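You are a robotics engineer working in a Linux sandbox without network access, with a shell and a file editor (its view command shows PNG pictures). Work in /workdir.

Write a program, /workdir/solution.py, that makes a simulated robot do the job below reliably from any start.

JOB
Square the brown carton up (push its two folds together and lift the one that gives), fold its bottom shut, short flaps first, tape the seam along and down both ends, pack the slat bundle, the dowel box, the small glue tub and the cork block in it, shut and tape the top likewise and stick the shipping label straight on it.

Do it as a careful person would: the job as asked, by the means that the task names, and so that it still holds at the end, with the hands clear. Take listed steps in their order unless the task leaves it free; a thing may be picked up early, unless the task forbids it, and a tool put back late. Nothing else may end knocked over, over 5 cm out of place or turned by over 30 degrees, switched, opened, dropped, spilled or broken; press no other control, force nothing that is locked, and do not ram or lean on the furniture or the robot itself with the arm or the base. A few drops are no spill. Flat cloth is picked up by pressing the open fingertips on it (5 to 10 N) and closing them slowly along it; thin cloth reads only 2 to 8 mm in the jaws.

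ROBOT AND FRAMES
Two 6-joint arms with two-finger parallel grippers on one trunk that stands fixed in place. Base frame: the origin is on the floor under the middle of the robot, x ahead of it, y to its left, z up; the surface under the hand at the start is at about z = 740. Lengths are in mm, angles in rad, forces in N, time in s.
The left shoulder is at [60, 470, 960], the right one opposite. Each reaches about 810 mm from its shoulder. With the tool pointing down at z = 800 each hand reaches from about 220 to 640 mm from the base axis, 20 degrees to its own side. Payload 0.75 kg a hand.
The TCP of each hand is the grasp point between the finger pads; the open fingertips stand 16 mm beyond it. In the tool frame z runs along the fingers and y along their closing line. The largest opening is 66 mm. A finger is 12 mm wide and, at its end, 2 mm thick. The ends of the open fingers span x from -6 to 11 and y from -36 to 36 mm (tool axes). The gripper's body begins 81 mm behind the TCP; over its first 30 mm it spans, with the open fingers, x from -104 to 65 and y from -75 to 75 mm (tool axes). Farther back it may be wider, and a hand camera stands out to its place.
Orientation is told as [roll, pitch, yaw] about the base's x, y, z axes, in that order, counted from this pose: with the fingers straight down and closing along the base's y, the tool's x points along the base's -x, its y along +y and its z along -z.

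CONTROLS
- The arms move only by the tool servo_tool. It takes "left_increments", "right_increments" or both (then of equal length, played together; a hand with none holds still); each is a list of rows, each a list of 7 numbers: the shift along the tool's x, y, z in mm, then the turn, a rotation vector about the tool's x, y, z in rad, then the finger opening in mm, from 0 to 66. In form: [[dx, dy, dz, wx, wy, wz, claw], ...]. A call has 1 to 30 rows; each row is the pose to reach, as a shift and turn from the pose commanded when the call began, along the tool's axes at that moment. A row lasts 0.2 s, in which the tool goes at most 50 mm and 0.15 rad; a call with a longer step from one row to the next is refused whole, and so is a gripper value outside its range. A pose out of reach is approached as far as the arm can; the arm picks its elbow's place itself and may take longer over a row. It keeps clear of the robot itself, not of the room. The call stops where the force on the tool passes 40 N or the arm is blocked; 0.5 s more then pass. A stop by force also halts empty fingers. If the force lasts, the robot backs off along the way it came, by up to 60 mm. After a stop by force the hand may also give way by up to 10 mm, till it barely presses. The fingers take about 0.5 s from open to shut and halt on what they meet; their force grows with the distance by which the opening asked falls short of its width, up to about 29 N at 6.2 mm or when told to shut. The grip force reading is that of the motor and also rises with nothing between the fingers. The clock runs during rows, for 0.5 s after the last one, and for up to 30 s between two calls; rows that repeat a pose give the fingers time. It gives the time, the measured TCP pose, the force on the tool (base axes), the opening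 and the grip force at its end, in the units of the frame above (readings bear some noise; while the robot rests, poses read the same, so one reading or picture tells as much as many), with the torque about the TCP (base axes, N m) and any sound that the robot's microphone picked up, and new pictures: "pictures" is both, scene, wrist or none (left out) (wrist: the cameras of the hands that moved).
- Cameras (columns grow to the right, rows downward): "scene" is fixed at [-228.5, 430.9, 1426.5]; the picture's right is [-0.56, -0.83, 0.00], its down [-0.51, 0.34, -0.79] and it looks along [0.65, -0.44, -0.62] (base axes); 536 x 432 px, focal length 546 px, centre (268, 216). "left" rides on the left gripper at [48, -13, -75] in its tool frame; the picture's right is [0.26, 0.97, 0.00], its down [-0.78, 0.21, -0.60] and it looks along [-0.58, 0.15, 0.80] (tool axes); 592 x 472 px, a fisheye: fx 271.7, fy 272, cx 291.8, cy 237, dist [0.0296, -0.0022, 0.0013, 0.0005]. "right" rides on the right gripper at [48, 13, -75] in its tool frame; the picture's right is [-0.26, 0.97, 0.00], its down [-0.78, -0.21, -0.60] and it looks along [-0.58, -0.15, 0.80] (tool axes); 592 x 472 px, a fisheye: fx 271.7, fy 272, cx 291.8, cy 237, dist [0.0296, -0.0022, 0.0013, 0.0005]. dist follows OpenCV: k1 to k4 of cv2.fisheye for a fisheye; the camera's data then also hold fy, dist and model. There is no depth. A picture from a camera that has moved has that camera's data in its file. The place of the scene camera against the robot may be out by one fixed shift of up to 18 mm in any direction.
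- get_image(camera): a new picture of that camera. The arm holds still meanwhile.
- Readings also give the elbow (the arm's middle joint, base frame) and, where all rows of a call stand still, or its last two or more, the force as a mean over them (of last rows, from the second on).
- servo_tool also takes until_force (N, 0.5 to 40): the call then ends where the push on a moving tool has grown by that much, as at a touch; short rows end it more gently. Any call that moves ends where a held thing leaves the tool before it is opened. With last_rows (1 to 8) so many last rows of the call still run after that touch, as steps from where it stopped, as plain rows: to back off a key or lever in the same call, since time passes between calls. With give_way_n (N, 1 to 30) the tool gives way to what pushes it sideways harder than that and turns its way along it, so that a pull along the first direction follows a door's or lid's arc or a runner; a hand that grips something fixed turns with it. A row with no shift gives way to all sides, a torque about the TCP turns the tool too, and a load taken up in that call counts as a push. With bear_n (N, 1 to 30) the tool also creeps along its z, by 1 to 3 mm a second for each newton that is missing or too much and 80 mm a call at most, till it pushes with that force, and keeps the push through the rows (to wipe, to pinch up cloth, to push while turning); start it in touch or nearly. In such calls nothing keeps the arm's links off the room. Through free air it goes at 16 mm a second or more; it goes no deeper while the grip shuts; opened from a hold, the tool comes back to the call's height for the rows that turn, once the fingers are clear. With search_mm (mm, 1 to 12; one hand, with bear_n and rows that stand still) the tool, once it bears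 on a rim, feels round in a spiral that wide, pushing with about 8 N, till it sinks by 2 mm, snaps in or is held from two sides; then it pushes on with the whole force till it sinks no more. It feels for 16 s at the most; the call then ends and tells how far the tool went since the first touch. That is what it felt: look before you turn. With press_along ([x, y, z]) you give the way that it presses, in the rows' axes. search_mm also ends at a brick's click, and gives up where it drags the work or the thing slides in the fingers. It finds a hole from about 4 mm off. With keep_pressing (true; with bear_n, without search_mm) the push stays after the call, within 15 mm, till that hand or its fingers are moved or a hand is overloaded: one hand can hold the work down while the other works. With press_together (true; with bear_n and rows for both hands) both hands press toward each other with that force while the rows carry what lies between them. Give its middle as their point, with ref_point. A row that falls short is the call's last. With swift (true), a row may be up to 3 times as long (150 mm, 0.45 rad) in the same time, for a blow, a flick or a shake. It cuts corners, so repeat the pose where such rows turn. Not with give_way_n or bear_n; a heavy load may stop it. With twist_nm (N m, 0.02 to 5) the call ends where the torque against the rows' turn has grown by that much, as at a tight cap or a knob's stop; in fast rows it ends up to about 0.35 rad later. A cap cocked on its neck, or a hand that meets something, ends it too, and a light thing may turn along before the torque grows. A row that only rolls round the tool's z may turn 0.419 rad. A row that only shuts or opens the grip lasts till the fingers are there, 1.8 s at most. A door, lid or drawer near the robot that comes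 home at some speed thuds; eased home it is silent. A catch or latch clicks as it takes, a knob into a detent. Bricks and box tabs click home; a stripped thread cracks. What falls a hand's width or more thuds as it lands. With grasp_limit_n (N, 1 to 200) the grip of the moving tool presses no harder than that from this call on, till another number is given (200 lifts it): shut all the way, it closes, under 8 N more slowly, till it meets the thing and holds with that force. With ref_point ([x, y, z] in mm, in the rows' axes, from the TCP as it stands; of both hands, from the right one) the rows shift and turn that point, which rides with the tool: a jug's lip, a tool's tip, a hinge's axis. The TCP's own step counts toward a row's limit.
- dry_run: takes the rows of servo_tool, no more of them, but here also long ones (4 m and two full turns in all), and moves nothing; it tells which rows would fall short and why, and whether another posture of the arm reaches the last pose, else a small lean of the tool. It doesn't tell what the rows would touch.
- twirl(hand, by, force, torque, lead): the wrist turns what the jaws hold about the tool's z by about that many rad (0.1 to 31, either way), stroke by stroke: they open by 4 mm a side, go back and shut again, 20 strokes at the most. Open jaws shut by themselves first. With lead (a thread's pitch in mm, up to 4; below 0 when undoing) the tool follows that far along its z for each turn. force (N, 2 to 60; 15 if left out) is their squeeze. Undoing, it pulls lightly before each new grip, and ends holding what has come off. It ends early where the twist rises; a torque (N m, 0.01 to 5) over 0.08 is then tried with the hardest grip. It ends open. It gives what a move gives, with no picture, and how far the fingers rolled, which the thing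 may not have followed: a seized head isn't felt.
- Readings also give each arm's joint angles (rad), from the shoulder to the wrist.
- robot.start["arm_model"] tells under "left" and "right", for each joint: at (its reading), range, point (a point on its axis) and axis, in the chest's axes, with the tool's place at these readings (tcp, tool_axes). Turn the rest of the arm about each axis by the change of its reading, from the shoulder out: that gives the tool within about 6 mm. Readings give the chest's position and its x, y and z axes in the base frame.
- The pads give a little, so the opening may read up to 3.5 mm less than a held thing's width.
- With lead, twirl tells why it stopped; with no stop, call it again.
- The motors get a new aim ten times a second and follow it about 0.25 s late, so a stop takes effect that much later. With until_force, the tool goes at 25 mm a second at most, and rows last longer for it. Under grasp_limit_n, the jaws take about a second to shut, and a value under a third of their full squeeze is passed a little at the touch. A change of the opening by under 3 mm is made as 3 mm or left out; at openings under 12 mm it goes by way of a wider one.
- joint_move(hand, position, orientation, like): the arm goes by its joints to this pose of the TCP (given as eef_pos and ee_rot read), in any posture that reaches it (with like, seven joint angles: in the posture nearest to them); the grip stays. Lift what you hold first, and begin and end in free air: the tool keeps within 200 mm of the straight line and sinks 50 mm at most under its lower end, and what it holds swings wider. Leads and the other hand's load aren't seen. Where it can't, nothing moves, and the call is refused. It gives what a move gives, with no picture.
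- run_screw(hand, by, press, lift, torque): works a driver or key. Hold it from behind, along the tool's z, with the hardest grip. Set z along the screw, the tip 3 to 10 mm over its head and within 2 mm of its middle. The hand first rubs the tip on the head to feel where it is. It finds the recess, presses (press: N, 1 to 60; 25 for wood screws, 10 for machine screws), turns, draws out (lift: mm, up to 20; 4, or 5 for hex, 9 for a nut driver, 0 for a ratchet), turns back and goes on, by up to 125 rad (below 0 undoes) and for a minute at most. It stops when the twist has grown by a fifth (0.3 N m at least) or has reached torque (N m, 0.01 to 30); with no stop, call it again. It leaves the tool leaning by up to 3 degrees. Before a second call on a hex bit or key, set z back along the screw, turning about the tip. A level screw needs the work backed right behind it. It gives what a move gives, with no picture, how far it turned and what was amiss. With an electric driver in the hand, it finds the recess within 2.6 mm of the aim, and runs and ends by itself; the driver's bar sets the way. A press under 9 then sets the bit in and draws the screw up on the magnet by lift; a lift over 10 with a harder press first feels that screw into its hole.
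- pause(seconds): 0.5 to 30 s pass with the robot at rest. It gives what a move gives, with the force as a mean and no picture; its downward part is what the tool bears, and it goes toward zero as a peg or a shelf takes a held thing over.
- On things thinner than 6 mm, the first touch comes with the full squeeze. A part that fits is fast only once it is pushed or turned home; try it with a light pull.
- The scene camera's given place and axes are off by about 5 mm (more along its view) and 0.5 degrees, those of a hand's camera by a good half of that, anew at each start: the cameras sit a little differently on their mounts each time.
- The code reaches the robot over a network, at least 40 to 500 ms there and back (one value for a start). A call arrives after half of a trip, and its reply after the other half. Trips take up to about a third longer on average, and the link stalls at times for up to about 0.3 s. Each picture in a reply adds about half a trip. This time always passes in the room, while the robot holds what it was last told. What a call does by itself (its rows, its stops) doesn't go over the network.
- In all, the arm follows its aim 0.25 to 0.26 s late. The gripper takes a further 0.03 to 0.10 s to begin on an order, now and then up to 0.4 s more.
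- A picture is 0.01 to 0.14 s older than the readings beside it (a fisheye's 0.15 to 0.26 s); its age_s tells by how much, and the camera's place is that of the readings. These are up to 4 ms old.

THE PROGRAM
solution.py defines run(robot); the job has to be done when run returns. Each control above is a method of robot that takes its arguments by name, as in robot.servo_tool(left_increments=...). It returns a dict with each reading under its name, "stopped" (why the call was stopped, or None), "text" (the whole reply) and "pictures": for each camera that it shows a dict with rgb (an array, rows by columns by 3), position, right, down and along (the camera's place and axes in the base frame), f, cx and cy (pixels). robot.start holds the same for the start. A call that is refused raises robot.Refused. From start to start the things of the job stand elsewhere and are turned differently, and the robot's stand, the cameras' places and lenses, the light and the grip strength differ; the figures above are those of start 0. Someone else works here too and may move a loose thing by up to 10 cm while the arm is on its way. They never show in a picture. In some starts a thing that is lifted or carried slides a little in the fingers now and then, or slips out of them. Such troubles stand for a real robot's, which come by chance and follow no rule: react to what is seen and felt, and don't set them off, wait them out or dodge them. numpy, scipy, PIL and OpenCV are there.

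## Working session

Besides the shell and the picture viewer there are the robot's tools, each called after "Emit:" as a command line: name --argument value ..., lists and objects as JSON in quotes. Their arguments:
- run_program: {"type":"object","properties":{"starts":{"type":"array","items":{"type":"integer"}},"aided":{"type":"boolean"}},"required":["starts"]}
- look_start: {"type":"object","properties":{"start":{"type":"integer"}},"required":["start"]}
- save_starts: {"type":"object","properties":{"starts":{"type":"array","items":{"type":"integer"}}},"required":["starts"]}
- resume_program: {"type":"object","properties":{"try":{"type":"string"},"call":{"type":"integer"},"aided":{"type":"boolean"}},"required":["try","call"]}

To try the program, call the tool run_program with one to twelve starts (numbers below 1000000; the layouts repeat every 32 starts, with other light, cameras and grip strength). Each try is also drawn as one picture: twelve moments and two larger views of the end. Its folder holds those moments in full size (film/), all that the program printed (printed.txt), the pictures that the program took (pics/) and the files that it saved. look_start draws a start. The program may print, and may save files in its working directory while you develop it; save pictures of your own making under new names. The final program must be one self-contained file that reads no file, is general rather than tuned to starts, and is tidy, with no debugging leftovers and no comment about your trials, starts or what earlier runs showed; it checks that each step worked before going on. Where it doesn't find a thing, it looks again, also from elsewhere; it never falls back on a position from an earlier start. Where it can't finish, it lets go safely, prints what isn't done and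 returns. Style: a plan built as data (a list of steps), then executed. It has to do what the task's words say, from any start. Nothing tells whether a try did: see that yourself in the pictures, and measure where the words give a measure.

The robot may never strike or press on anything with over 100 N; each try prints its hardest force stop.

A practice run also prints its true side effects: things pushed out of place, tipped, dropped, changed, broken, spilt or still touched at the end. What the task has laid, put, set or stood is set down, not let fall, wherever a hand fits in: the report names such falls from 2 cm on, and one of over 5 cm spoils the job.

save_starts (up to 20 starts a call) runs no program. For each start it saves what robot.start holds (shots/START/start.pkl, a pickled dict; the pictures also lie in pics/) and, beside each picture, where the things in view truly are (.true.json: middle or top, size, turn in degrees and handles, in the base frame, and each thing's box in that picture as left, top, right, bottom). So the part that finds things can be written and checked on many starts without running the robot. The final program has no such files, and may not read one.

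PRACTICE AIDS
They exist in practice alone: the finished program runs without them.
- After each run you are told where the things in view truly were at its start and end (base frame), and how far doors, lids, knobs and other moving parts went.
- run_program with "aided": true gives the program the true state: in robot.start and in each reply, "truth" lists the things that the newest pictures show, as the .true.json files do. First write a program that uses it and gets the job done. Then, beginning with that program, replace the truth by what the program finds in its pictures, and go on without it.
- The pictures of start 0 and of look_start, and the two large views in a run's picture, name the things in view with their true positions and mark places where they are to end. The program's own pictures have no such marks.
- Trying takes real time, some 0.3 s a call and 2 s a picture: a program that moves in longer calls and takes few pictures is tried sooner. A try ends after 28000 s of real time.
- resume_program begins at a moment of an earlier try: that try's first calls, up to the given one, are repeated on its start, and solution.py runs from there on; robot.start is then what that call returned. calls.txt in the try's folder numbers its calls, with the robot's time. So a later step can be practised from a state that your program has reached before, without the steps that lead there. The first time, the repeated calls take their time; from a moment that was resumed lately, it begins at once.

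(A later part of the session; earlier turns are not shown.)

Emit:
run_program --starts '[140,141,142,143,144,145,146,149,150,151,148,139]' --aided true

```text
start 140: the program ran to its end; ended at 1445 s after 737 calls; force stops 0; side effects: none; picture: runs/098_start140/film.png
truly, at the start (base frame, mm): brown carton middle [487.0, 77.0, 742.0], turned -92.0 degrees; slat bundle middle [690.0, 188.0, 755.0], turned 97.0 degrees; brown carton inside top [448.0, 78.0, 818.0], turned -92.0 degrees; dowel box middle [393.0, 274.0, 757.0], turned -18.0 degrees; small glue tub middle [594.0, 371.0, 757.0], turned -146.0 degrees; cork block middle [486.0, 302.0, 754.0], turned -81.0 degrees; shipping label middle [543.0, -495.0, 815.0], turned -90.0 degrees; brown carton left bottom flap middle [409.0, 114.0, 748.0], turned to 0.0 degrees (shut 90.0, open 0.0); brown carton left wall middle [488.0, 112.0, 748.0], turned to 2.0 degrees (shut 90.0, open 0.0); brown carton back bottom flap middle [399.0, -70.0, 751.0], turned to 0.0 degrees (shut 90.0, open 0.0); brown carton front bottom flap middle [404.0, 80.0, 742.0], turned to 0.0 degrees (shut 90.0, open 0.0); brown carton right bottom flap middle [401.0, -106.0, 744.0], turned to -0.0 degrees (shut 90.0, open 0.0); brown carton left top flap middle [568.0, 109.0, 748.0], turned to 0.0 degrees (shut 90.0, open 0.0); brown carton back wall middle [482.0, -73.0, 751.0], turned to 178.0 degrees (shut 90.0, open 0.0); brown carton front top flap middle [571.0, 74.0, 742.0], turned to 0.0 degrees (shut 90.0, open 0.0); brown carton right wall middle [481.0, -108.0, 744.0], turned to 2.0 degrees (shut 90.0, open 0.0)
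truly, at the end (base frame, mm): brown carton middle [367.0, -138.0, 787.0], turned 146.0 degrees; shipping label middle [392.0, -99.0, 835.0], turned -123.0 degrees; red tape gun middle [520.0, -353.0, 769.0], turned 0.0 degrees; label feeder middle [569.0, -495.0, 777.0], turned -90.0 degrees; brown carton front top flap middle [388.0, -106.0, 833.0], turned to 90.1 degrees (shut 90.0, open 0.0); brown carton left top flap middle [467.0, -114.0, 829.0], turned to 89.8 degrees (shut 90.0, open 0.0); brown carton left wall middle [500.0, -134.0, 787.0], turned to 87.4 degrees (shut 90.0, open 0.0); brown carton back top flap middle [426.0, -38.0, 833.0], turned to 90.1 degrees (shut 90.0, open 0.0); brown carton right top flap middle [347.0, -30.0, 829.0], turned to 89.8 degrees (shut 90.0, open 0.0)
truly, parts that move: brown carton left bottom flap turns from 90 (shut) to 0 (open) degrees: 0 at the start, 0 to 98.3 on the way, 89.7 at the end; brown carton left wall turns from 90 (shut) to 0 (open) degrees: 2 at the start, 2 to 135 on the way, 87.4 at the end; brown carton back bottom flap turns from 90 (shut) to 0 (open) degrees: 0 at the start, -7.3 to 90.3 on the way, 90 at the end; brown carton front bottom flap turns from 90 (shut) to 0 (open) degrees: 0 at the start, -1.5 to 90.3 on the way, 90 at the end; brown carton right bottom flap turns from 90 (shut) to 0 (open) degrees: -0 at the start, -0 to 96.9 on the way, 89.7 at the end; brown carton left top flap turns from 90 (shut) to 0 (open) degrees: 0 at the start, 0 to 99.4 on the way, 89.8 at the end; brown carton back wall turns from 90 (shut) to 0 (open) degrees: 178 at the start, 45 to 178 on the way, 92.6 at the end; brown carton front top flap turns from 90 (shut) to 0 (open) degrees: 0 at the start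, -0.8 to 90.3 on the way, 90.1 at the end

start 141: the program ran to its end; ended at 1860 s after 855 calls; force stops 0; side effects: none; picture: runs/098_start141/film.png
truly, at the start (base frame, mm): brown carton middle [416.0, 151.0, 742.0], turned -98.0 degrees; slat bundle middle [381.0, 344.0, 755.0], turned -22.0 degrees; brown carton inside top [377.0, 156.0, 818.0], turned -98.0 degrees; dowel box middle [387.0, 486.0, 757.0], turned -150.0 degrees; small glue tub middle [497.0, 477.0, 757.0], turned -12.0 degrees; cork block middle [548.0, 347.0, 754.0], turned 53.0 degrees; shipping label middle [449.0, -406.0, 815.0], turned -127.0 degrees; brown carton back bottom flap middle [312.0, 14.0, 751.0], turned to 0.0 degrees (shut 90.0, open 0.0); brown carton back wall middle [395.0, 2.0, 751.0], turned to 178.0 degrees (shut 90.0, open 0.0); brown carton front bottom flap middle [333.0, 162.0, 742.0], turned to 0.0 degrees (shut 90.0, open 0.0); brown carton back top flap middle [478.0, -9.0, 751.0], turned to 0.0 degrees (shut 90.0, open 0.0); brown carton left bottom flap middle [341.0, 196.0, 748.0], turned to 0.0 degrees (shut 90.0, open 0.0); brown carton left wall middle [421.0, 185.0, 748.0], turned to 2.0 degrees (shut 90.0, open 0.0); red tape gun middle [469.0, -195.0, 769.0], turned 6.0 degrees; brown carton front top flap middle [499.0, 139.0, 742.0], turned to 0.0 degrees (shut 90.0, open 0.0); brown carton left top flap middle [500.0, 174.0, 748.0], turned to 0.0 degrees (shut 90.0, open 0.0)
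truly, at the end (base frame, mm): brown carton middle [429.0, -18.0, 787.0], turned 147.0 degrees; brown carton inside top [471.0, 46.0, 748.0], turned 147.0 degrees; shipping label middle [451.0, 19.0, 835.0], turned 56.0 degrees; label feeder middle [470.0, -421.0, 777.0], turned -127.0 degrees; red tape gun middle [468.0, -193.0, 769.0], turned 8.0 degrees; brown carton right top flap middle [407.0, 90.0, 829.0], turned to 89.7 degrees (shut 90.0, open 0.0); brown carton right wall middle [375.0, 110.0, 787.0], turned to 87.4 degrees (shut 90.0, open 0.0); brown carton back top flap middle [487.0, 82.0, 833.0], turned to 90.0 degrees (shut 90.0, open 0.0); brown carton back wall middle [508.0, 114.0, 787.0], turned to 92.6 degrees (shut 90.0, open 0.0)
truly, parts that move: brown carton back bottom flap turns from 90 (shut) to 0 (open) degrees: 0 at the start, -5.5 to 90.3 on the way, 90 at the end; brown carton back wall turns from 90 (shut) to 0 (open) degrees: 178 at the start, 45 to 178 on the way, 92.6 at the end; brown carton front bottom flap turns from 90 (shut) to 0 (open) degrees: 0 at the start, -1.5 to 90.3 on the way, 90 at the end; brown carton back top flap turns from 90 (shut) to 0 (open) degrees: 0 at the start, -3.4 to 90.3 on the way, 90 at the end; brown carton left bottom flap turns from 90 (shut) to 0 (open) degrees: 0 at the start, 0 to 97 on the way, 89.7 at the end; brown carton left wall turns from 90 (shut) to 0 (open) degrees: 2 at the start, 2 to 135 on the way, 87.4 at the end; brown carton front top flap turns from 90 (shut) to 0 (open) degrees: 0 at the start, -1.2 to 90.3 on the way, 90 at the end; brown carton left top flap turns from 90 (shut) to 0 (open) degrees: 0 at the start, 0 to 97.8 on the way, 89.7 at the end

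start 142: the simulator could not run this start; take another

start 143: the program ran to its end; ended at 1713 s after 755 calls; force stops 0; side effects: none; picture: runs/098_start143/film.png
truly, at the start (base frame, mm): slat bundle middle [451.0, 364.0, 755.0], turned -178.0 degrees; brown carton inside top [393.0, 75.0, 818.0], turned -90.0 degrees; dowel box middle [431.0, 476.0, 757.0], turned 71.0 degrees; small glue tub middle [609.0, 54.0, 757.0], turned 3.0 degrees; cork block middle [610.0, 206.0, 754.0], turned 98.0 degrees; shipping label middle [493.0, -445.0, 815.0], turned -90.0 degrees; brown carton left bottom flap middle [353.0, 110.0, 748.0], turned to 0.0 degrees (shut 90.0, open 0.0); brown carton left wall middle [433.0, 110.0, 748.0], turned to 2.0 degrees (shut 90.0, open 0.0); brown carton front bottom flap middle [349.0, 75.0, 742.0], turned to 0.0 degrees (shut 90.0, open 0.0); brown carton left top flap middle [513.0, 110.0, 748.0], turned to 0.0 degrees (shut 90.0, open 0.0); brown carton front top flap middle [517.0, 75.0, 742.0], turned to 0.0 degrees (shut 90.0, open 0.0); label feeder middle [519.0, -445.0, 777.0], turned -90.0 degrees; brown carton back bottom flap middle [349.0, -75.0, 751.0], turned to 0.0 degrees (shut 90.0, open 0.0); brown carton back wall middle [433.0, -75.0, 751.0], turned to 178.0 degrees (shut 90.0, open 0.0); brown carton right bottom flap middle [353.0, -110.0, 744.0], turned to -0.0 degrees (shut 90.0, open 0.0); brown carton back top flap middle [517.0, -75.0, 751.0], turned to 0.0 degrees (shut 90.0, open 0.0)
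truly, at the end (base frame, mm): brown carton middle [354.0, -121.0, 787.0], turned 145.0 degrees; shipping label middle [375.0, -80.0, 835.0], turned 54.0 degrees; label feeder middle [519.0, -445.0, 777.0], turned -90.0 degrees; red tape gun middle [464.0, -294.0, 769.0], turned 6.0 degrees; brown carton front top flap middle [376.0, -90.0, 833.0], turned to 90.1 degrees (shut 90.0, open 0.0); brown carton left top flap middle [455.0, -101.0, 829.0], turned to 89.8 degrees (shut 90.0, open 0.0); brown carton left wall middle [487.0, -122.0, 787.0], turned to 87.5 degrees (shut 90.0, open 0.0); brown carton back top flap middle [415.0, -24.0, 833.0], turned to 90.1 degrees (shut 90.0, open 0.0); brown carton right top flap middle [336.0, -13.0, 829.0], turned to 89.8 degrees (shut 90.0, open 0.0)
truly, parts that move: brown carton left bottom flap turns from 90 (shut) to 0 (open) degrees: 0 at the start, 0 to 96.7 on the way, 89.7 at the end; brown carton left wall turns from 90 (shut) to 0 (open) degrees: 2 at the start, 2 to 135 on the way, 87.5 at the end; brown carton front bottom flap turns from 90 (shut) to 0 (open) degrees: 0 at the start, -1.5 to 90.3 on the way, 90 at the end; brown carton left top flap turns from 90 (shut) to 0 (open) degrees: 0 at the start, -0.6 to 98.1 on the way, 89.8 at the end; brown carton front top flap turns from 90 (shut) to 0 (open) degrees: 0 at the start, -0.1 to 90.3 on the way, 90.1 at the end; brown carton back bottom flap turns from 90 (shut) to 0 (open) degrees: 0 at the start, -7.2 to 90.3 on the way, 90 at the end; brown carton back wall turns from 90 (shut) to 0 (open) degrees: 178 at the start, 45 to 178 on the way, 92.5 at the end; brown carton right bottom flap turns from 90 (shut) to 0 (open) degrees: -0 at the start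, -0 to 95.9 on the way, 89.7 at the end

start 144: the program ran to its end; ended at 1574 s after 836 calls; force stops 0; side effects: none; picture: runs/098_start144/film.png
truly, at the start (base frame, mm): brown carton middle [353.0, 137.0, 742.0], turned -97.0 degrees; slat bundle middle [572.0, 187.0, 755.0], turned 80.0 degrees; brown carton inside top [314.0, 142.0, 818.0], turned -97.0 degrees; dowel box middle [343.0, 318.0, 757.0], turned 163.0 degrees; small glue tub middle [555.0, 487.0, 757.0], turned -68.0 degrees; cork block middle [389.0, 450.0, 754.0], turned 29.0 degrees; shipping label middle [404.0, -354.0, 815.0], turned -95.0 degrees; brown carton back bottom flap middle [251.0, -1.0, 751.0], turned to 0.0 degrees (shut 90.0, open 0.0); brown carton back wall middle [334.0, -12.0, 751.0], turned to 178.0 degrees (shut 90.0, open 0.0); brown carton back top flap middle [417.0, -23.0, 751.0], turned to 0.0 degrees (shut 90.0, open 0.0); brown carton front bottom flap middle [270.0, 147.0, 742.0], turned to 0.0 degrees (shut 90.0, open 0.0); brown carton left bottom flap middle [278.0, 182.0, 748.0], turned to 0.0 degrees (shut 90.0, open 0.0); brown carton left wall middle [357.0, 172.0, 748.0], turned to 2.0 degrees (shut 90.0, open 0.0); brown carton front top flap middle [436.0, 126.0, 742.0], turned to 0.0 degrees (shut 90.0, open 0.0); brown carton left top flap middle [437.0, 161.0, 748.0], turned to 0.0 degrees (shut 90.0, open 0.0); red tape gun middle [447.0, -185.0, 769.0], turned 6.0 degrees
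truly, at the end (base frame, mm): brown carton middle [417.0, -21.0, 787.0], turned 147.0 degrees; brown carton inside top [459.0, 43.0, 748.0], turned 147.0 degrees; shipping label middle [445.0, 10.0, 835.0], turned -122.0 degrees; label feeder middle [430.0, -356.0, 777.0], turned -95.0 degrees; red tape gun middle [449.0, -184.0, 769.0], turned 3.0 degrees; brown carton right top flap middle [395.0, 86.0, 829.0], turned to 89.8 degrees (shut 90.0, open 0.0); brown carton right wall middle [363.0, 106.0, 787.0], turned to 87.7 degrees (shut 90.0, open 0.0); brown carton back top flap middle [475.0, 79.0, 833.0], turned to 90.1 degrees (shut 90.0, open 0.0); brown carton back wall middle [496.0, 111.0, 787.0], turned to 92.3 degrees (shut 90.0, open 0.0)
truly, parts that move: brown carton back bottom flap turns from 90 (shut) to 0 (open) degrees: 0 at the start, -5.7 to 90.3 on the way, 90 at the end; brown carton back wall turns from 90 (shut) to 0 (open) degrees: 178 at the start, 45 to 178 on the way, 92.3 at the end; brown carton back top flap turns from 90 (shut) to 0 (open) degrees: 0 at the start, -3.9 to 90.3 on the way, 90.1 at the end; brown carton front bottom flap turns from 90 (shut) to 0 (open) degrees: 0 at the start, -1.5 to 90.3 on the way, 90 at the end; brown carton left bottom flap turns from 90 (shut) to 0 (open) degrees: 0 at the start, 0 to 93.2 on the way, 89.7 at the end; brown carton left wall turns from 90 (shut) to 0 (open) degrees: 2 at the start, 2 to 135 on the way, 87.7 at the end; brown carton front top flap turns from 90 (shut) to 0 (open) degrees: 0 at the start, -0.9 to 90.3 on the way, 90.1 at the end; brown carton left top flap turns from 90 (shut) to 0 (open) degrees: 0 at the start, 0 to 97.1 on the way, 89.8 at the end

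start 145: the program ran to its end; ended at 1674 s after 779 calls; force stops 3, the hardest at 40 N; side effects: none; picture: runs/098_start145/film.png
truly, at the start (base frame, mm): brown carton middle [403.0, 99.0, 742.0], turned -69.0 degrees; slat bundle middle [372.0, 325.0, 755.0], turned 153.0 degrees; brown carton inside top [366.0, 85.0, 818.0], turned -69.0 degrees; dowel box middle [437.0, 462.0, 757.0], turned -92.0 degrees; small glue tub middle [581.0, 483.0, 757.0], turned 152.0 degrees; cork block middle [622.0, 191.0, 754.0], turned 114.0 degrees; shipping label middle [394.0, -417.0, 815.0], turned -116.0 degrees; brown carton back bottom flap middle [378.0, -71.0, 751.0], turned to 0.0 degrees (shut 90.0, open 0.0); brown carton back wall middle [457.0, -41.0, 751.0], turned to 178.0 degrees (shut 90.0, open 0.0); brown carton front bottom flap middle [325.0, 69.0, 742.0], turned to 0.0 degrees (shut 90.0, open 0.0); brown carton left bottom flap middle [316.0, 103.0, 748.0], turned to 0.0 degrees (shut 90.0, open 0.0); brown carton left wall middle [391.0, 132.0, 748.0], turned to 2.0 degrees (shut 90.0, open 0.0); brown carton back top flap middle [535.0, -12.0, 751.0], turned to 0.0 degrees (shut 90.0, open 0.0); brown carton left top flap middle [466.0, 160.0, 748.0], turned to 0.0 degrees (shut 90.0, open 0.0); brown carton front top flap middle [482.0, 128.0, 742.0], turned to 0.0 degrees (shut 90.0, open 0.0); red tape gun middle [531.0, -237.0, 769.0], turned -1.0 degrees
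truly, at the end (base frame, mm): brown carton middle [359.0, -149.0, 787.0], turned 148.0 degrees; slat bundle middle [358.0, -63.0, 762.0], turned -122.0 degrees; brown carton inside top [399.0, -84.0, 748.0], turned 148.0 degrees; dowel box middle [421.0, -127.0, 764.0], turned -120.0 degrees; small glue tub middle [341.0, -88.0, 794.0], turned 137.0 degrees; cork block middle [423.0, -127.0, 795.0], turned 58.0 degrees; shipping label middle [394.0, -417.0, 815.0], turned -116.0 degrees; brown carton right top flap middle [302.0, -25.0, 867.0], turned to 1.3 degrees (shut 90.0, open 0.0); brown carton left top flap middle [492.0, -141.0, 867.0], turned to 1.3 degrees (shut 90.0, open 0.0); brown carton front top flap middle [361.0, -146.0, 871.0], turned to 5.0 degrees (shut 90.0, open 0.0); brown carton back top flap middle [435.0, -15.0, 871.0], turned to -0.7 degrees (shut 90.0, open 0.0); brown carton right wall middle [302.0, -24.0, 787.0], turned to 88.1 degrees (shut 90.0, open 0.0); brown carton left wall middle [492.0, -141.0, 787.0], turned to 88.1 degrees (shut 90.0, open 0.0); brown carton back wall middle [435.0, -16.0, 788.0], turned to 91.9 degrees (shut 90.0, open 0.0); brown carton right bottom flap middle [335.0, -43.0, 746.0], turned to 89.7 degrees (shut 90.0, open 0.0); brown carton front bottom flap middle [379.0, -117.0, 742.0], turned to 89.9 degrees (shut 90.0, open 0.0)
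truly, parts that move: brown carton back bottom flap turns from 90 (shut) to 0 (open) degrees: 0 at the start, -7.4 to 90.3 on the way, 89.9 at the end; brown carton back wall turns from 90 (shut) to 0 (open) degrees: 178 at the start, 45 to 178 on the way, 91.9 at the end; brown carton front bottom flap turns from 90 (shut) to 0 (open) degrees: 0 at the start, -1.5 to 90.3 on the way, 89.9 at the end; brown carton left bottom flap turns from 90 (shut) to 0 (open) degrees: 0 at the start, 0 to 91.6 on the way, 89.7 at the end; brown carton left wall turns from 90 (shut) to 0 (open) degrees: 2 at the start, 2 to 135 on the way, 88.1 at the end; brown carton back top flap turns from 90 (shut) to 0 (open) degrees: 0 at the start, -3.4 to 3.2 on the way, -0.7 at the end; brown carton left top flap turns from 90 (shut) to 0 (open) degrees: 0 at the start, -1.4 to 2.4 on the way, 1.3 at the end; brown carton front top flap turns from 90 (shut) to 0 (open) degrees: 0 at the start, 0 to 16 on the way, 5 at the end

start 146: the simulator could not run this start; take another

start 149: the program ran to its end; ended at 1655 s after 766 calls; force stops 0; side effects: none; picture: runs/098_start149/film.png
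truly, at the start (base frame, mm): brown carton middle [463.0, 5.0, 742.0], turned -82.0 degrees; slat bundle middle [421.0, 221.0, 755.0], turned 102.0 degrees; brown carton inside top [424.0, -1.0, 818.0], turned -82.0 degrees; dowel box middle [624.0, 303.0, 757.0], turned 89.0 degrees; small glue tub middle [493.0, 389.0, 757.0], turned 67.0 degrees; cork block middle [533.0, 256.0, 754.0], turned -87.0 degrees; shipping label middle [632.0, -584.0, 815.0], turned -91.0 degrees; brown carton back bottom flap middle [401.0, -156.0, 751.0], turned to 0.0 degrees (shut 90.0, open 0.0); brown carton right bottom flap middle [410.0, -190.0, 744.0], turned to -0.0 degrees (shut 90.0, open 0.0); brown carton front bottom flap middle [380.0, -7.0, 742.0], turned to 0.0 degrees (shut 90.0, open 0.0); brown carton back wall middle [484.0, -144.0, 751.0], turned to 178.0 degrees (shut 90.0, open 0.0); brown carton left bottom flap middle [379.0, 28.0, 748.0], turned to 0.0 degrees (shut 90.0, open 0.0); brown carton right wall middle [489.0, -179.0, 744.0], turned to 2.0 degrees (shut 90.0, open 0.0); brown carton left wall middle [459.0, 39.0, 748.0], turned to 2.0 degrees (shut 90.0, open 0.0); brown carton back top flap middle [567.0, -132.0, 751.0], turned to 0.0 degrees (shut 90.0, open 0.0); brown carton left top flap middle [538.0, 50.0, 748.0], turned to 0.0 degrees (shut 90.0, open 0.0)
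truly, at the end (base frame, mm): brown carton middle [387.0, -142.0, 787.0], turned 144.0 degrees; shipping label middle [406.0, -104.0, 835.0], turned -127.0 degrees; red tape gun middle [570.0, -372.0, 769.0], turned 24.0 degrees; brown carton front top flap middle [409.0, -111.0, 833.0], turned to 90.0 degrees (shut 90.0, open 0.0); brown carton left top flap middle [488.0, -122.0, 829.0], turned to 89.7 degrees (shut 90.0, open 0.0); brown carton left wall middle [520.0, -143.0, 787.0], turned to 87.4 degrees (shut 90.0, open 0.0); label feeder middle [658.0, -584.0, 777.0], turned -91.0 degrees; brown carton back top flap middle [449.0, -45.0, 833.0], turned to 90.0 degrees (shut 90.0, open 0.0)
truly, parts that move: brown carton back bottom flap turns from 90 (shut) to 0 (open) degrees: 0 at the start, -7.9 to 90.3 on the way, 90 at the end; brown carton right bottom flap turns from 90 (shut) to 0 (open) degrees: -0 at the start, -0 to 98.5 on the way, 89.7 at the end; brown carton front bottom flap turns from 90 (shut) to 0 (open) degrees: 0 at the start, -1.5 to 90.3 on the way, 90 at the end; brown carton back wall turns from 90 (shut) to 0 (open) degrees: 178 at the start, 45 to 178 on the way, 92.6 at the end; brown carton left bottom flap turns from 90 (shut) to 0 (open) degrees: 0 at the start, 0 to 95 on the way, 89.7 at the end; brown carton right wall turns from 90 (shut) to 0 (open) degrees: 2 at the start, 2 to 89.1 on the way, 87.4 at the end; brown carton left wall turns from 90 (shut) to 0 (open) degrees: 2 at the start, 2 to 135 on the way, 87.4 at the end; brown carton back top flap turns from 90 (shut) to 0 (open) degrees: 0 at the start, -2 to 90.3 on the way, 90 at the end

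start 150: the program ran to its end; ended at 1545 s after 779 calls; force stops 0; side effects: none; picture: runs/098_start150/film.png
truly, at the start (base frame, mm): slat bundle middle [359.0, 326.0, 755.0], turned -105.0 degrees; brown carton inside top [403.0, 116.0, 818.0], turned -95.0 degrees; dowel box middle [352.0, 495.0, 757.0], turned 85.0 degrees; small glue tub middle [461.0, 299.0, 757.0], turned -2.0 degrees; cork block middle [541.0, 463.0, 754.0], turned -160.0 degrees; shipping label middle [493.0, -395.0, 815.0], turned -90.0 degrees; brown carton left bottom flap middle [366.0, 155.0, 748.0], turned to 0.0 degrees (shut 90.0, open 0.0); brown carton left wall middle [445.0, 148.0, 748.0], turned to 2.0 degrees (shut 90.0, open 0.0); brown carton back bottom flap middle [346.0, -29.0, 751.0], turned to 0.0 degrees (shut 90.0, open 0.0); brown carton front bottom flap middle [359.0, 120.0, 742.0], turned to 0.0 degrees (shut 90.0, open 0.0); brown carton right bottom flap middle [347.0, -65.0, 744.0], turned to -0.0 degrees (shut 90.0, open 0.0); brown carton back wall middle [430.0, -36.0, 751.0], turned to 178.0 degrees (shut 90.0, open 0.0); brown carton right wall middle [427.0, -72.0, 744.0], turned to 2.0 degrees (shut 90.0, open 0.0); brown carton left top flap middle [525.0, 141.0, 748.0], turned to 0.0 degrees (shut 90.0, open 0.0); brown carton front top flap middle [526.0, 106.0, 742.0], turned to 0.0 degrees (shut 90.0, open 0.0); brown carton back top flap middle [513.0, -44.0, 751.0], turned to 0.0 degrees (shut 90.0, open 0.0)
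truly, at the end (base frame, mm): brown carton middle [425.0, -23.0, 787.0], turned 146.0 degrees; brown carton inside top [468.0, 41.0, 748.0], turned 146.0 degrees; shipping label middle [446.0, 17.0, 835.0], turned -124.0 degrees; label feeder middle [519.0, -395.0, 777.0], turned -90.0 degrees; red tape gun middle [462.0, -238.0, 769.0], turned 10.0 degrees; brown carton right top flap middle [405.0, 85.0, 829.0], turned to 89.8 degrees (shut 90.0, open 0.0); brown carton right wall middle [373.0, 105.0, 787.0], turned to 87.4 degrees (shut 90.0, open 0.0); brown carton back top flap middle [484.0, 77.0, 833.0], turned to 90.1 degrees (shut 90.0, open 0.0); brown carton back wall middle [506.0, 108.0, 787.0], turned to 92.6 degrees (shut 90.0, open 0.0)
truly, parts that move: brown carton left bottom flap turns from 90 (shut) to 0 (open) degrees: 0 at the start, 0 to 97.1 on the way, 89.7 at the end; brown carton left wall turns from 90 (shut) to 0 (open) degrees: 2 at the start, 2 to 135 on the way, 87.4 at the end; brown carton back bottom flap turns from 90 (shut) to 0 (open) degrees: 0 at the start, -6.9 to 90.3 on the way, 90 at the end; brown carton front bottom flap turns from 90 (shut) to 0 (open) degrees: 0 at the start, -1.5 to 90.3 on the way, 90 at the end; brown carton right bottom flap turns from 90 (shut) to 0 (open) degrees: -0 at the start, -0 to 95.4 on the way, 89.7 at the end; brown carton back wall turns from 90 (shut) to 0 (open) degrees: 178 at the start, 45 to 178 on the way, 92.6 at the end; brown carton right wall turns from 90 (shut) to 0 (open) degrees: 2 at the start, 2 to 89.2 on the way, 87.4 at the end; brown carton left top flap turns from 90 (shut) to 0 (open) degrees: 0 at the start, 0 to 97.8 on the way, 89.8 at the end

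start 151: the program ran to its end; ended at 1896 s after 784 calls; force stops 0; side effects: none; picture: runs/098_start151/film.png
truly, at the start (base frame, mm): brown carton middle [344.0, 122.0, 742.0], turned -83.0 degrees; slat bundle middle [433.0, 440.0, 755.0], turned 45.0 degrees; brown carton inside top [305.0, 117.0, 818.0], turned -83.0 degrees; dowel box middle [551.0, 217.0, 757.0], turned -49.0 degrees; small glue tub middle [361.0, 293.0, 757.0], turned -106.0 degrees; cork block middle [596.0, 404.0, 754.0], turned 139.0 degrees; shipping label middle [477.0, -427.0, 815.0], turned -95.0 degrees; brown carton left top flap middle [419.0, 167.0, 748.0], turned to 0.0 degrees (shut 90.0, open 0.0); brown carton back bottom flap middle [280.0, -37.0, 751.0], turned to 0.0 degrees (shut 90.0, open 0.0); brown carton back wall middle [363.0, -27.0, 751.0], turned to 178.0 degrees (shut 90.0, open 0.0); brown carton left wall middle [340.0, 157.0, 748.0], turned to 2.0 degrees (shut 90.0, open 0.0); brown carton front top flap middle [428.0, 133.0, 742.0], turned to 0.0 degrees (shut 90.0, open 0.0); brown carton front bottom flap middle [261.0, 112.0, 742.0], turned to 0.0 degrees (shut 90.0, open 0.0); brown carton back top flap middle [446.0, -16.0, 751.0], turned to 0.0 degrees (shut 90.0, open 0.0); brown carton left bottom flap middle [261.0, 147.0, 748.0], turned to 0.0 degrees (shut 90.0, open 0.0); red tape gun middle [485.0, -223.0, 769.0], turned 23.0 degrees
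truly, at the end (base frame, mm): brown carton middle [429.0, -18.0, 787.0], turned 148.0 degrees; brown carton inside top [470.0, 46.0, 748.0], turned 148.0 degrees; shipping label middle [450.0, 16.0, 835.0], turned -123.0 degrees; label feeder middle [503.0, -429.0, 777.0], turned -95.0 degrees; red tape gun middle [494.0, -231.0, 769.0], turned 11.0 degrees; brown carton right top flap middle [406.0, 89.0, 829.0], turned to 89.8 degrees (shut 90.0, open 0.0); brown carton right wall middle [373.0, 108.0, 787.0], turned to 87.5 degrees (shut 90.0, open 0.0); brown carton back top flap middle [485.0, 82.0, 833.0], turned to 90.1 degrees (shut 90.0, open 0.0); brown carton back wall middle [506.0, 115.0, 787.0], turned to 92.5 degrees (shut 90.0, open 0.0)
truly, parts that move: brown carton left top flap turns from 90 (shut) to 0 (open) degrees: 0 at the start, 0 to 96.9 on the way, 89.8 at the end; brown carton back bottom flap turns from 90 (shut) to 0 (open) degrees: 0 at the start, -5.7 to 90.3 on the way, 90 at the end; brown carton back wall turns from 90 (shut) to 0 (open) degrees: 178 at the start, 45 to 178 on the way, 92.5 at the end; brown carton left wall turns from 90 (shut) to 0 (open) degrees: 2 at the start, 2 to 135 on the way, 87.5 at the end; brown carton front top flap turns from 90 (shut) to 0 (open) degrees: 0 at the start, -2.9 to 90.3 on the way, 90.1 at the end; brown carton front bottom flap turns from 90 (shut) to 0 (open) degrees: 0 at the start, -1.5 to 90.3 on the way, 90 at the end; brown carton back top flap turns from 90 (shut) to 0 (open) degrees: 0 at the start, -3.9 to 90.3 on the way, 90.1 at the end; brown carton left bottom flap turns from 90 (shut) to 0 (open) degrees: 0 at the start, 0 to 96.1 on the way, 89.7 at the end

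start 148: the program ran to its end; ended at 1700 s after 794 calls; force stops 0; side effects: none; picture: runs/098_start148/film.png
truly, at the start (base frame, mm): brown carton middle [359.0, 31.0, 742.0], turned -105.0 degrees; slat bundle middle [279.0, 285.0, 755.0], turned -89.0 degrees; brown carton inside top [320.0, 41.0, 818.0], turned -105.0 degrees; dowel box middle [607.0, 399.0, 757.0], turned 48.0 degrees; small glue tub middle [503.0, 197.0, 757.0], turned 47.0 degrees; cork block middle [592.0, 205.0, 754.0], turned -82.0 degrees; shipping label middle [329.0, -475.0, 815.0], turned -97.0 degrees; brown carton back wall middle [320.0, -114.0, 751.0], turned to 178.0 degrees (shut 90.0, open 0.0); brown carton back top flap middle [401.0, -135.0, 751.0], turned to 0.0 degrees (shut 90.0, open 0.0); brown carton back bottom flap middle [239.0, -92.0, 751.0], turned to 0.0 degrees (shut 90.0, open 0.0); brown carton left wall middle [368.0, 65.0, 748.0], turned to 2.0 degrees (shut 90.0, open 0.0); brown carton left bottom flap middle [291.0, 86.0, 748.0], turned to 0.0 degrees (shut 90.0, open 0.0); brown carton front top flap middle [440.0, 10.0, 742.0], turned to 0.0 degrees (shut 90.0, open 0.0); brown carton left top flap middle [445.0, 44.0, 748.0], turned to 0.0 degrees (shut 90.0, open 0.0); brown carton front bottom flap middle [278.0, 53.0, 742.0], turned to 0.0 degrees (shut 90.0, open 0.0); red tape gun middle [440.0, -283.0, 769.0], turned -3.0 degrees
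truly, at the end (base frame, mm): brown carton middle [349.0, -111.0, 787.0], turned 140.0 degrees; shipping label middle [382.0, -84.0, 835.0], turned 49.0 degrees; label feeder middle [355.0, -478.0, 777.0], turned -97.0 degrees; red tape gun middle [441.0, -282.0, 769.0], turned -3.0 degrees; brown carton left top flap middle [455.0, -100.0, 829.0], turned to 89.8 degrees (shut 90.0, open 0.0); brown carton front top flap middle [374.0, -82.0, 833.0], turned to 90.1 degrees (shut 90.0, open 0.0); brown carton left wall middle [484.0, -124.0, 787.0], turned to 89.6 degrees (shut 90.0, open 0.0); brown carton back top flap middle [423.0, -22.0, 833.0], turned to 90.1 degrees (shut 90.0, open 0.0)
truly, parts that move: brown carton back wall turns from 90 (shut) to 0 (open) degrees: 178 at the start, 45 to 178 on the way, 90.4 at the end; brown carton back top flap turns from 90 (shut) to 0 (open) degrees: 0 at the start, -3.5 to 90.3 on the way, 90.1 at the end; brown carton back bottom flap turns from 90 (shut) to 0 (open) degrees: 0 at the start, -6.3 to 90.3 on the way, 90 at the end; brown carton left wall turns from 90 (shut) to 0 (open) degrees: 2 at the start, 2 to 135 on the way, 89.6 at the end; brown carton left bottom flap turns from 90 (shut) to 0 (open) degrees: 0 at the start, 0 to 94.1 on the way, 89.7 at the end; brown carton front top flap turns from 90 (shut) to 0 (open) degrees: 0 at the start, -0.7 to 90.3 on the way, 90.1 at the end; brown carton left top flap turns from 90 (shut) to 0 (open) degrees: 0 at the start, 0 to 98 on the way, 89.8 at the end; brown carton front bottom flap turns from 90 (shut) to 0 (open) degrees: 0 at the start, -1.5 to 90.3 on the way, 90 at the end

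start 139: the program ran to its end; ended at 1218 s after 577 calls; force stops 0; side effects: none; picture: runs/098_start139/film.png
truly, at the start (base frame, mm): brown carton middle [483.0, 25.0, 742.0], turned -90.0 degrees; slat bundle middle [356.0, 212.0, 755.0], turned 102.0 degrees; brown carton inside top [443.0, 25.0, 818.0], turned -90.0 degrees; dowel box middle [557.0, 235.0, 757.0], turned -69.0 degrees; small glue tub middle [613.0, 369.0, 757.0], turned -81.0 degrees; cork block middle [678.0, 191.0, 754.0], turned 74.0 degrees; shipping label middle [543.0, -495.0, 815.0], turned -90.0 degrees; brown carton back bottom flap middle [399.0, -125.0, 751.0], turned to 0.0 degrees (shut 90.0, open 0.0); brown carton front bottom flap middle [399.0, 25.0, 742.0], turned to 0.0 degrees (shut 90.0, open 0.0); brown carton left bottom flap middle [403.0, 60.0, 748.0], turned to 0.0 degrees (shut 90.0, open 0.0); brown carton back wall middle [483.0, -125.0, 751.0], turned to 178.0 degrees (shut 90.0, open 0.0); brown carton left wall middle [483.0, 60.0, 748.0], turned to 2.0 degrees (shut 90.0, open 0.0); brown carton back top flap middle [567.0, -125.0, 751.0], turned to 0.0 degrees (shut 90.0, open 0.0)
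truly, at the end (base frame, mm): brown carton middle [364.0, -34.0, 787.0], turned 152.0 degrees; slat bundle middle [355.0, 56.0, 762.0], turned 62.0 degrees; brown carton inside top [399.0, 34.0, 748.0], turned 152.0 degrees; dowel box middle [420.0, -7.0, 764.0], turned -118.0 degrees; small glue tub middle [343.0, 26.0, 794.0], turned -115.0 degrees; cork block middle [693.0, 183.0, 754.0], turned 84.0 degrees; shipping label middle [543.0, -495.0, 815.0], turned -90.0 degrees; brown carton right top flap middle [297.0, 87.0, 867.0], turned to -0.0 degrees (shut 90.0, open 0.0); brown carton back top flap middle [429.0, 105.0, 871.0], turned to -0.3 degrees (shut 90.0, open 0.0); brown carton front top flap middle [364.0, -33.0, 871.0], turned to 0.7 degrees (shut 90.0, open 0.0); brown carton right wall middle [297.0, 88.0, 787.0], turned to 87.5 degrees (shut 90.0, open 0.0); brown carton left top flap middle [496.0, -16.0, 867.0], turned to 0.0 degrees (shut 90.0, open 0.0); brown carton back wall middle [429.0, 105.0, 787.0], turned to 92.5 degrees (shut 90.0, open 0.0); label feeder middle [569.0, -495.0, 777.0], turned -90.0 degrees; brown carton right bottom flap middle [332.0, 71.0, 746.0], turned to 89.8 degrees (shut 90.0, open 0.0)
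truly, parts that move: brown carton back bottom flap turns from 90 (shut) to 0 (open) degrees: 0 at the start, -7.6 to 90.3 on the way, 90.1 at the end; brown carton front bottom flap turns from 90 (shut) to 0 (open) degrees: 0 at the start, -1.5 to 90.3 on the way, 90.1 at the end; brown carton left bottom flap turns from 90 (shut) to 0 (open) degrees: 0 at the start, 0 to 93.4 on the way, 89.8 at the end; brown carton back wall turns from 90 (shut) to 0 (open) degrees: 178 at the start, 45 to 178 on the way, 92.5 at the end; brown carton left wall turns from 90 (shut) to 0 (open) degrees: 2 at the start, 2 to 135 on the way, 87.5 at the end; brown carton back top flap turns from 90 (shut) to 0 (open) degrees: 0 at the start, -2.1 to 1.5 on the way, -0.3 at the end; brown carton left top flap turns from 90 (shut) to 0 (open) degrees: 0 at the start, 0 to 0 on the way, 0 at the end; brown carton front top flap turns from 90 (shut) to 0 (open) degrees: 0 at the start, 0 to 6.9 on the way, 0.7 at the end
```

```bash
cd /workdir && ls && wc -l src/*.py && ls runs 2>/dev/null | tail -20
```

```text
__pycache__
bak
cal1.py
cal2.py
cal3.py
cal4.py
cal5.py
cols.py
ct.py
da.sh
dc.sh
design.py
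design2.py
design3.py
dev
dry.py
dryall.py
extra.json
f.py
g.py
gd.py
gt.py
id1.py
mk.sh
mont.py
mv.py
o.sh
o2.py
ob.pkl
off.py
ortho.py
out.sh
pe.py
pe2.py
pe3.py
pics
pl.py
plane.py
pt1.py
pt2.py
pt2d.py
pt3.py
pt4.py
pt4d.py
pt4s.py
pt5.py
pt6.py
py
rp.py
runs
shots
solution.py
src
start0
sub.py
t1.py
t2.py
t3.py
t4.py
tipfit.py
v
   132 src/a_geom.py
   302 src/b_robot.py
   123 src/c_view.py
   188 src/d_plan.py
    98 src/e_things.py
   271 src/f_moves.py
   280 src/g_sight.py
   145 src/h_state.py
   769 src/i_steps.py
    71 src/j_main.py
  2379 total
096_start137
096_start138
096_start139
096_start147
096_start148
096_start157
096_start158
097_start138
098_start139
098_start140
098_start141
098_start142
098_start143
098_start144
098_start145
098_start146
098_start148
098_start149
098_start150
098_start151
```

```bash
cd /workdir && cat f.py && cat pl.py && cat mk.sh && cat da.sh dc.sh
```

```text
"""f.py [run] [start] : compact view of out.txt files (anomalies only; A=1 for all)"""
import sys, glob, os, re
n = int(sys.argv[1]) if len(sys.argv) > 1 else max(int(d[:3]) for d in os.listdir('/workdir/runs'))
skip = os.environ.get('SKIP', '').split(',')
for d in sorted(glob.glob(f"/workdir/runs/{n:03d}_start{sys.argv[2] if len(sys.argv) > 2 else '*'}")):
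    o = ['\n==' + d[14:]]
    for l in open(d + '/out.txt'):
        l = re.sub(r' +', ' ', re.sub(r'array|np.float64|[][()]', '', l)).strip().replace('. ', ' '); w = l.split()
        if not w or w[0].split('#')[0] in skip: continue
        if not os.environ.get('A'):
            if w[0] == 'pick' and float(w[1]) > -0.5 or w[0] in ('rise', 'style') or l == 'slide 130' or 'heard: snap' in l: continue
            if w[0] == 'F' and 'edge' in l and min(map(float, w[2::3])) > .35: continue
            if w[0] == 'found' and max(map(float, w[2::2])) < 3: continue
            if w[0][:2] == 'C#' and 'TRUE' not in l and float(w[2]) > .42: continue
            if w[0][:2] == 'L#' and float(w[3]) > .4 and 'TILT' not in l and ('e' not in w or max(abs(int(x.strip('y'))) for x in w[w.index('e') + 1:]) < 4): continue
        if w[0] == 'CK': l = f"<{w[2]} {w[4]}>"
        o.append(l.replace('rip, ', 'r').replace('rip', 'r').replace('stopped in row', 'row')[:300])
    print(o[0]); print('; '.join(o[1:]))
"""pl.py RUN START FIRST LAST : logged ends of plays"""
from o2 import *
run, s, a, b = map(int, sys.argv[1:5])
I = lambda a: ' '.join(str(int(round(x))) for x in np.ravel(a))
for k, n, d in runlog(run, s):
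    if k == 'play' and a <= n <= b:
        print(n, *[f"{h[0]}({len(v['rows'])}) {I(v['aim'][:3,3])} err {I((v['now']-v['aim'])[:3,3])} r {I(np.degrees(rotvec(v['now']@inv(v['aim']))))} F {I(v['force'])} w{v['width']:.1f} |" for h, v in d.items()])
#!/bin/bash
cd /workdir; cat src/*.py dev/devtools.py $(for f in "$@"; do echo dev/$f.py; done) > solution.py; python3 -m py_compile solution.py
#!/bin/bash
cd /workdir; export EX=${EX:--999} OMP_NUM_THREADS=1 OPENBLAS_NUM_THREADS=1
timeout 560 python3 dryall.py "list($1)[::2]" "${@:2}" > /tmp/d0.txt 2>&1 & timeout 560 python3 dryall.py "list($1)[1::2]" "${@:2}" > /tmp/d1.txt 2>&1; wait; cat /tmp/d0.txt /tmp/d1.txt | sort -s -n
#!/bin/bash
/workdir/da.sh "$@" | sed 's/slide 130//; s/style [0-9]* [0-9]*//g; s/ (array([^)]*), [-0-9]*)//g; s/  */ /g' | awk '{o=$1; for(i=2;i<=NF;i++) if ($i !~ /^[0-9]+$/ || $i<2) o=o" "$i; print o}' | sed 's/\( |[0-9]*:\)* |/ |/g' | cut -c1-220
```

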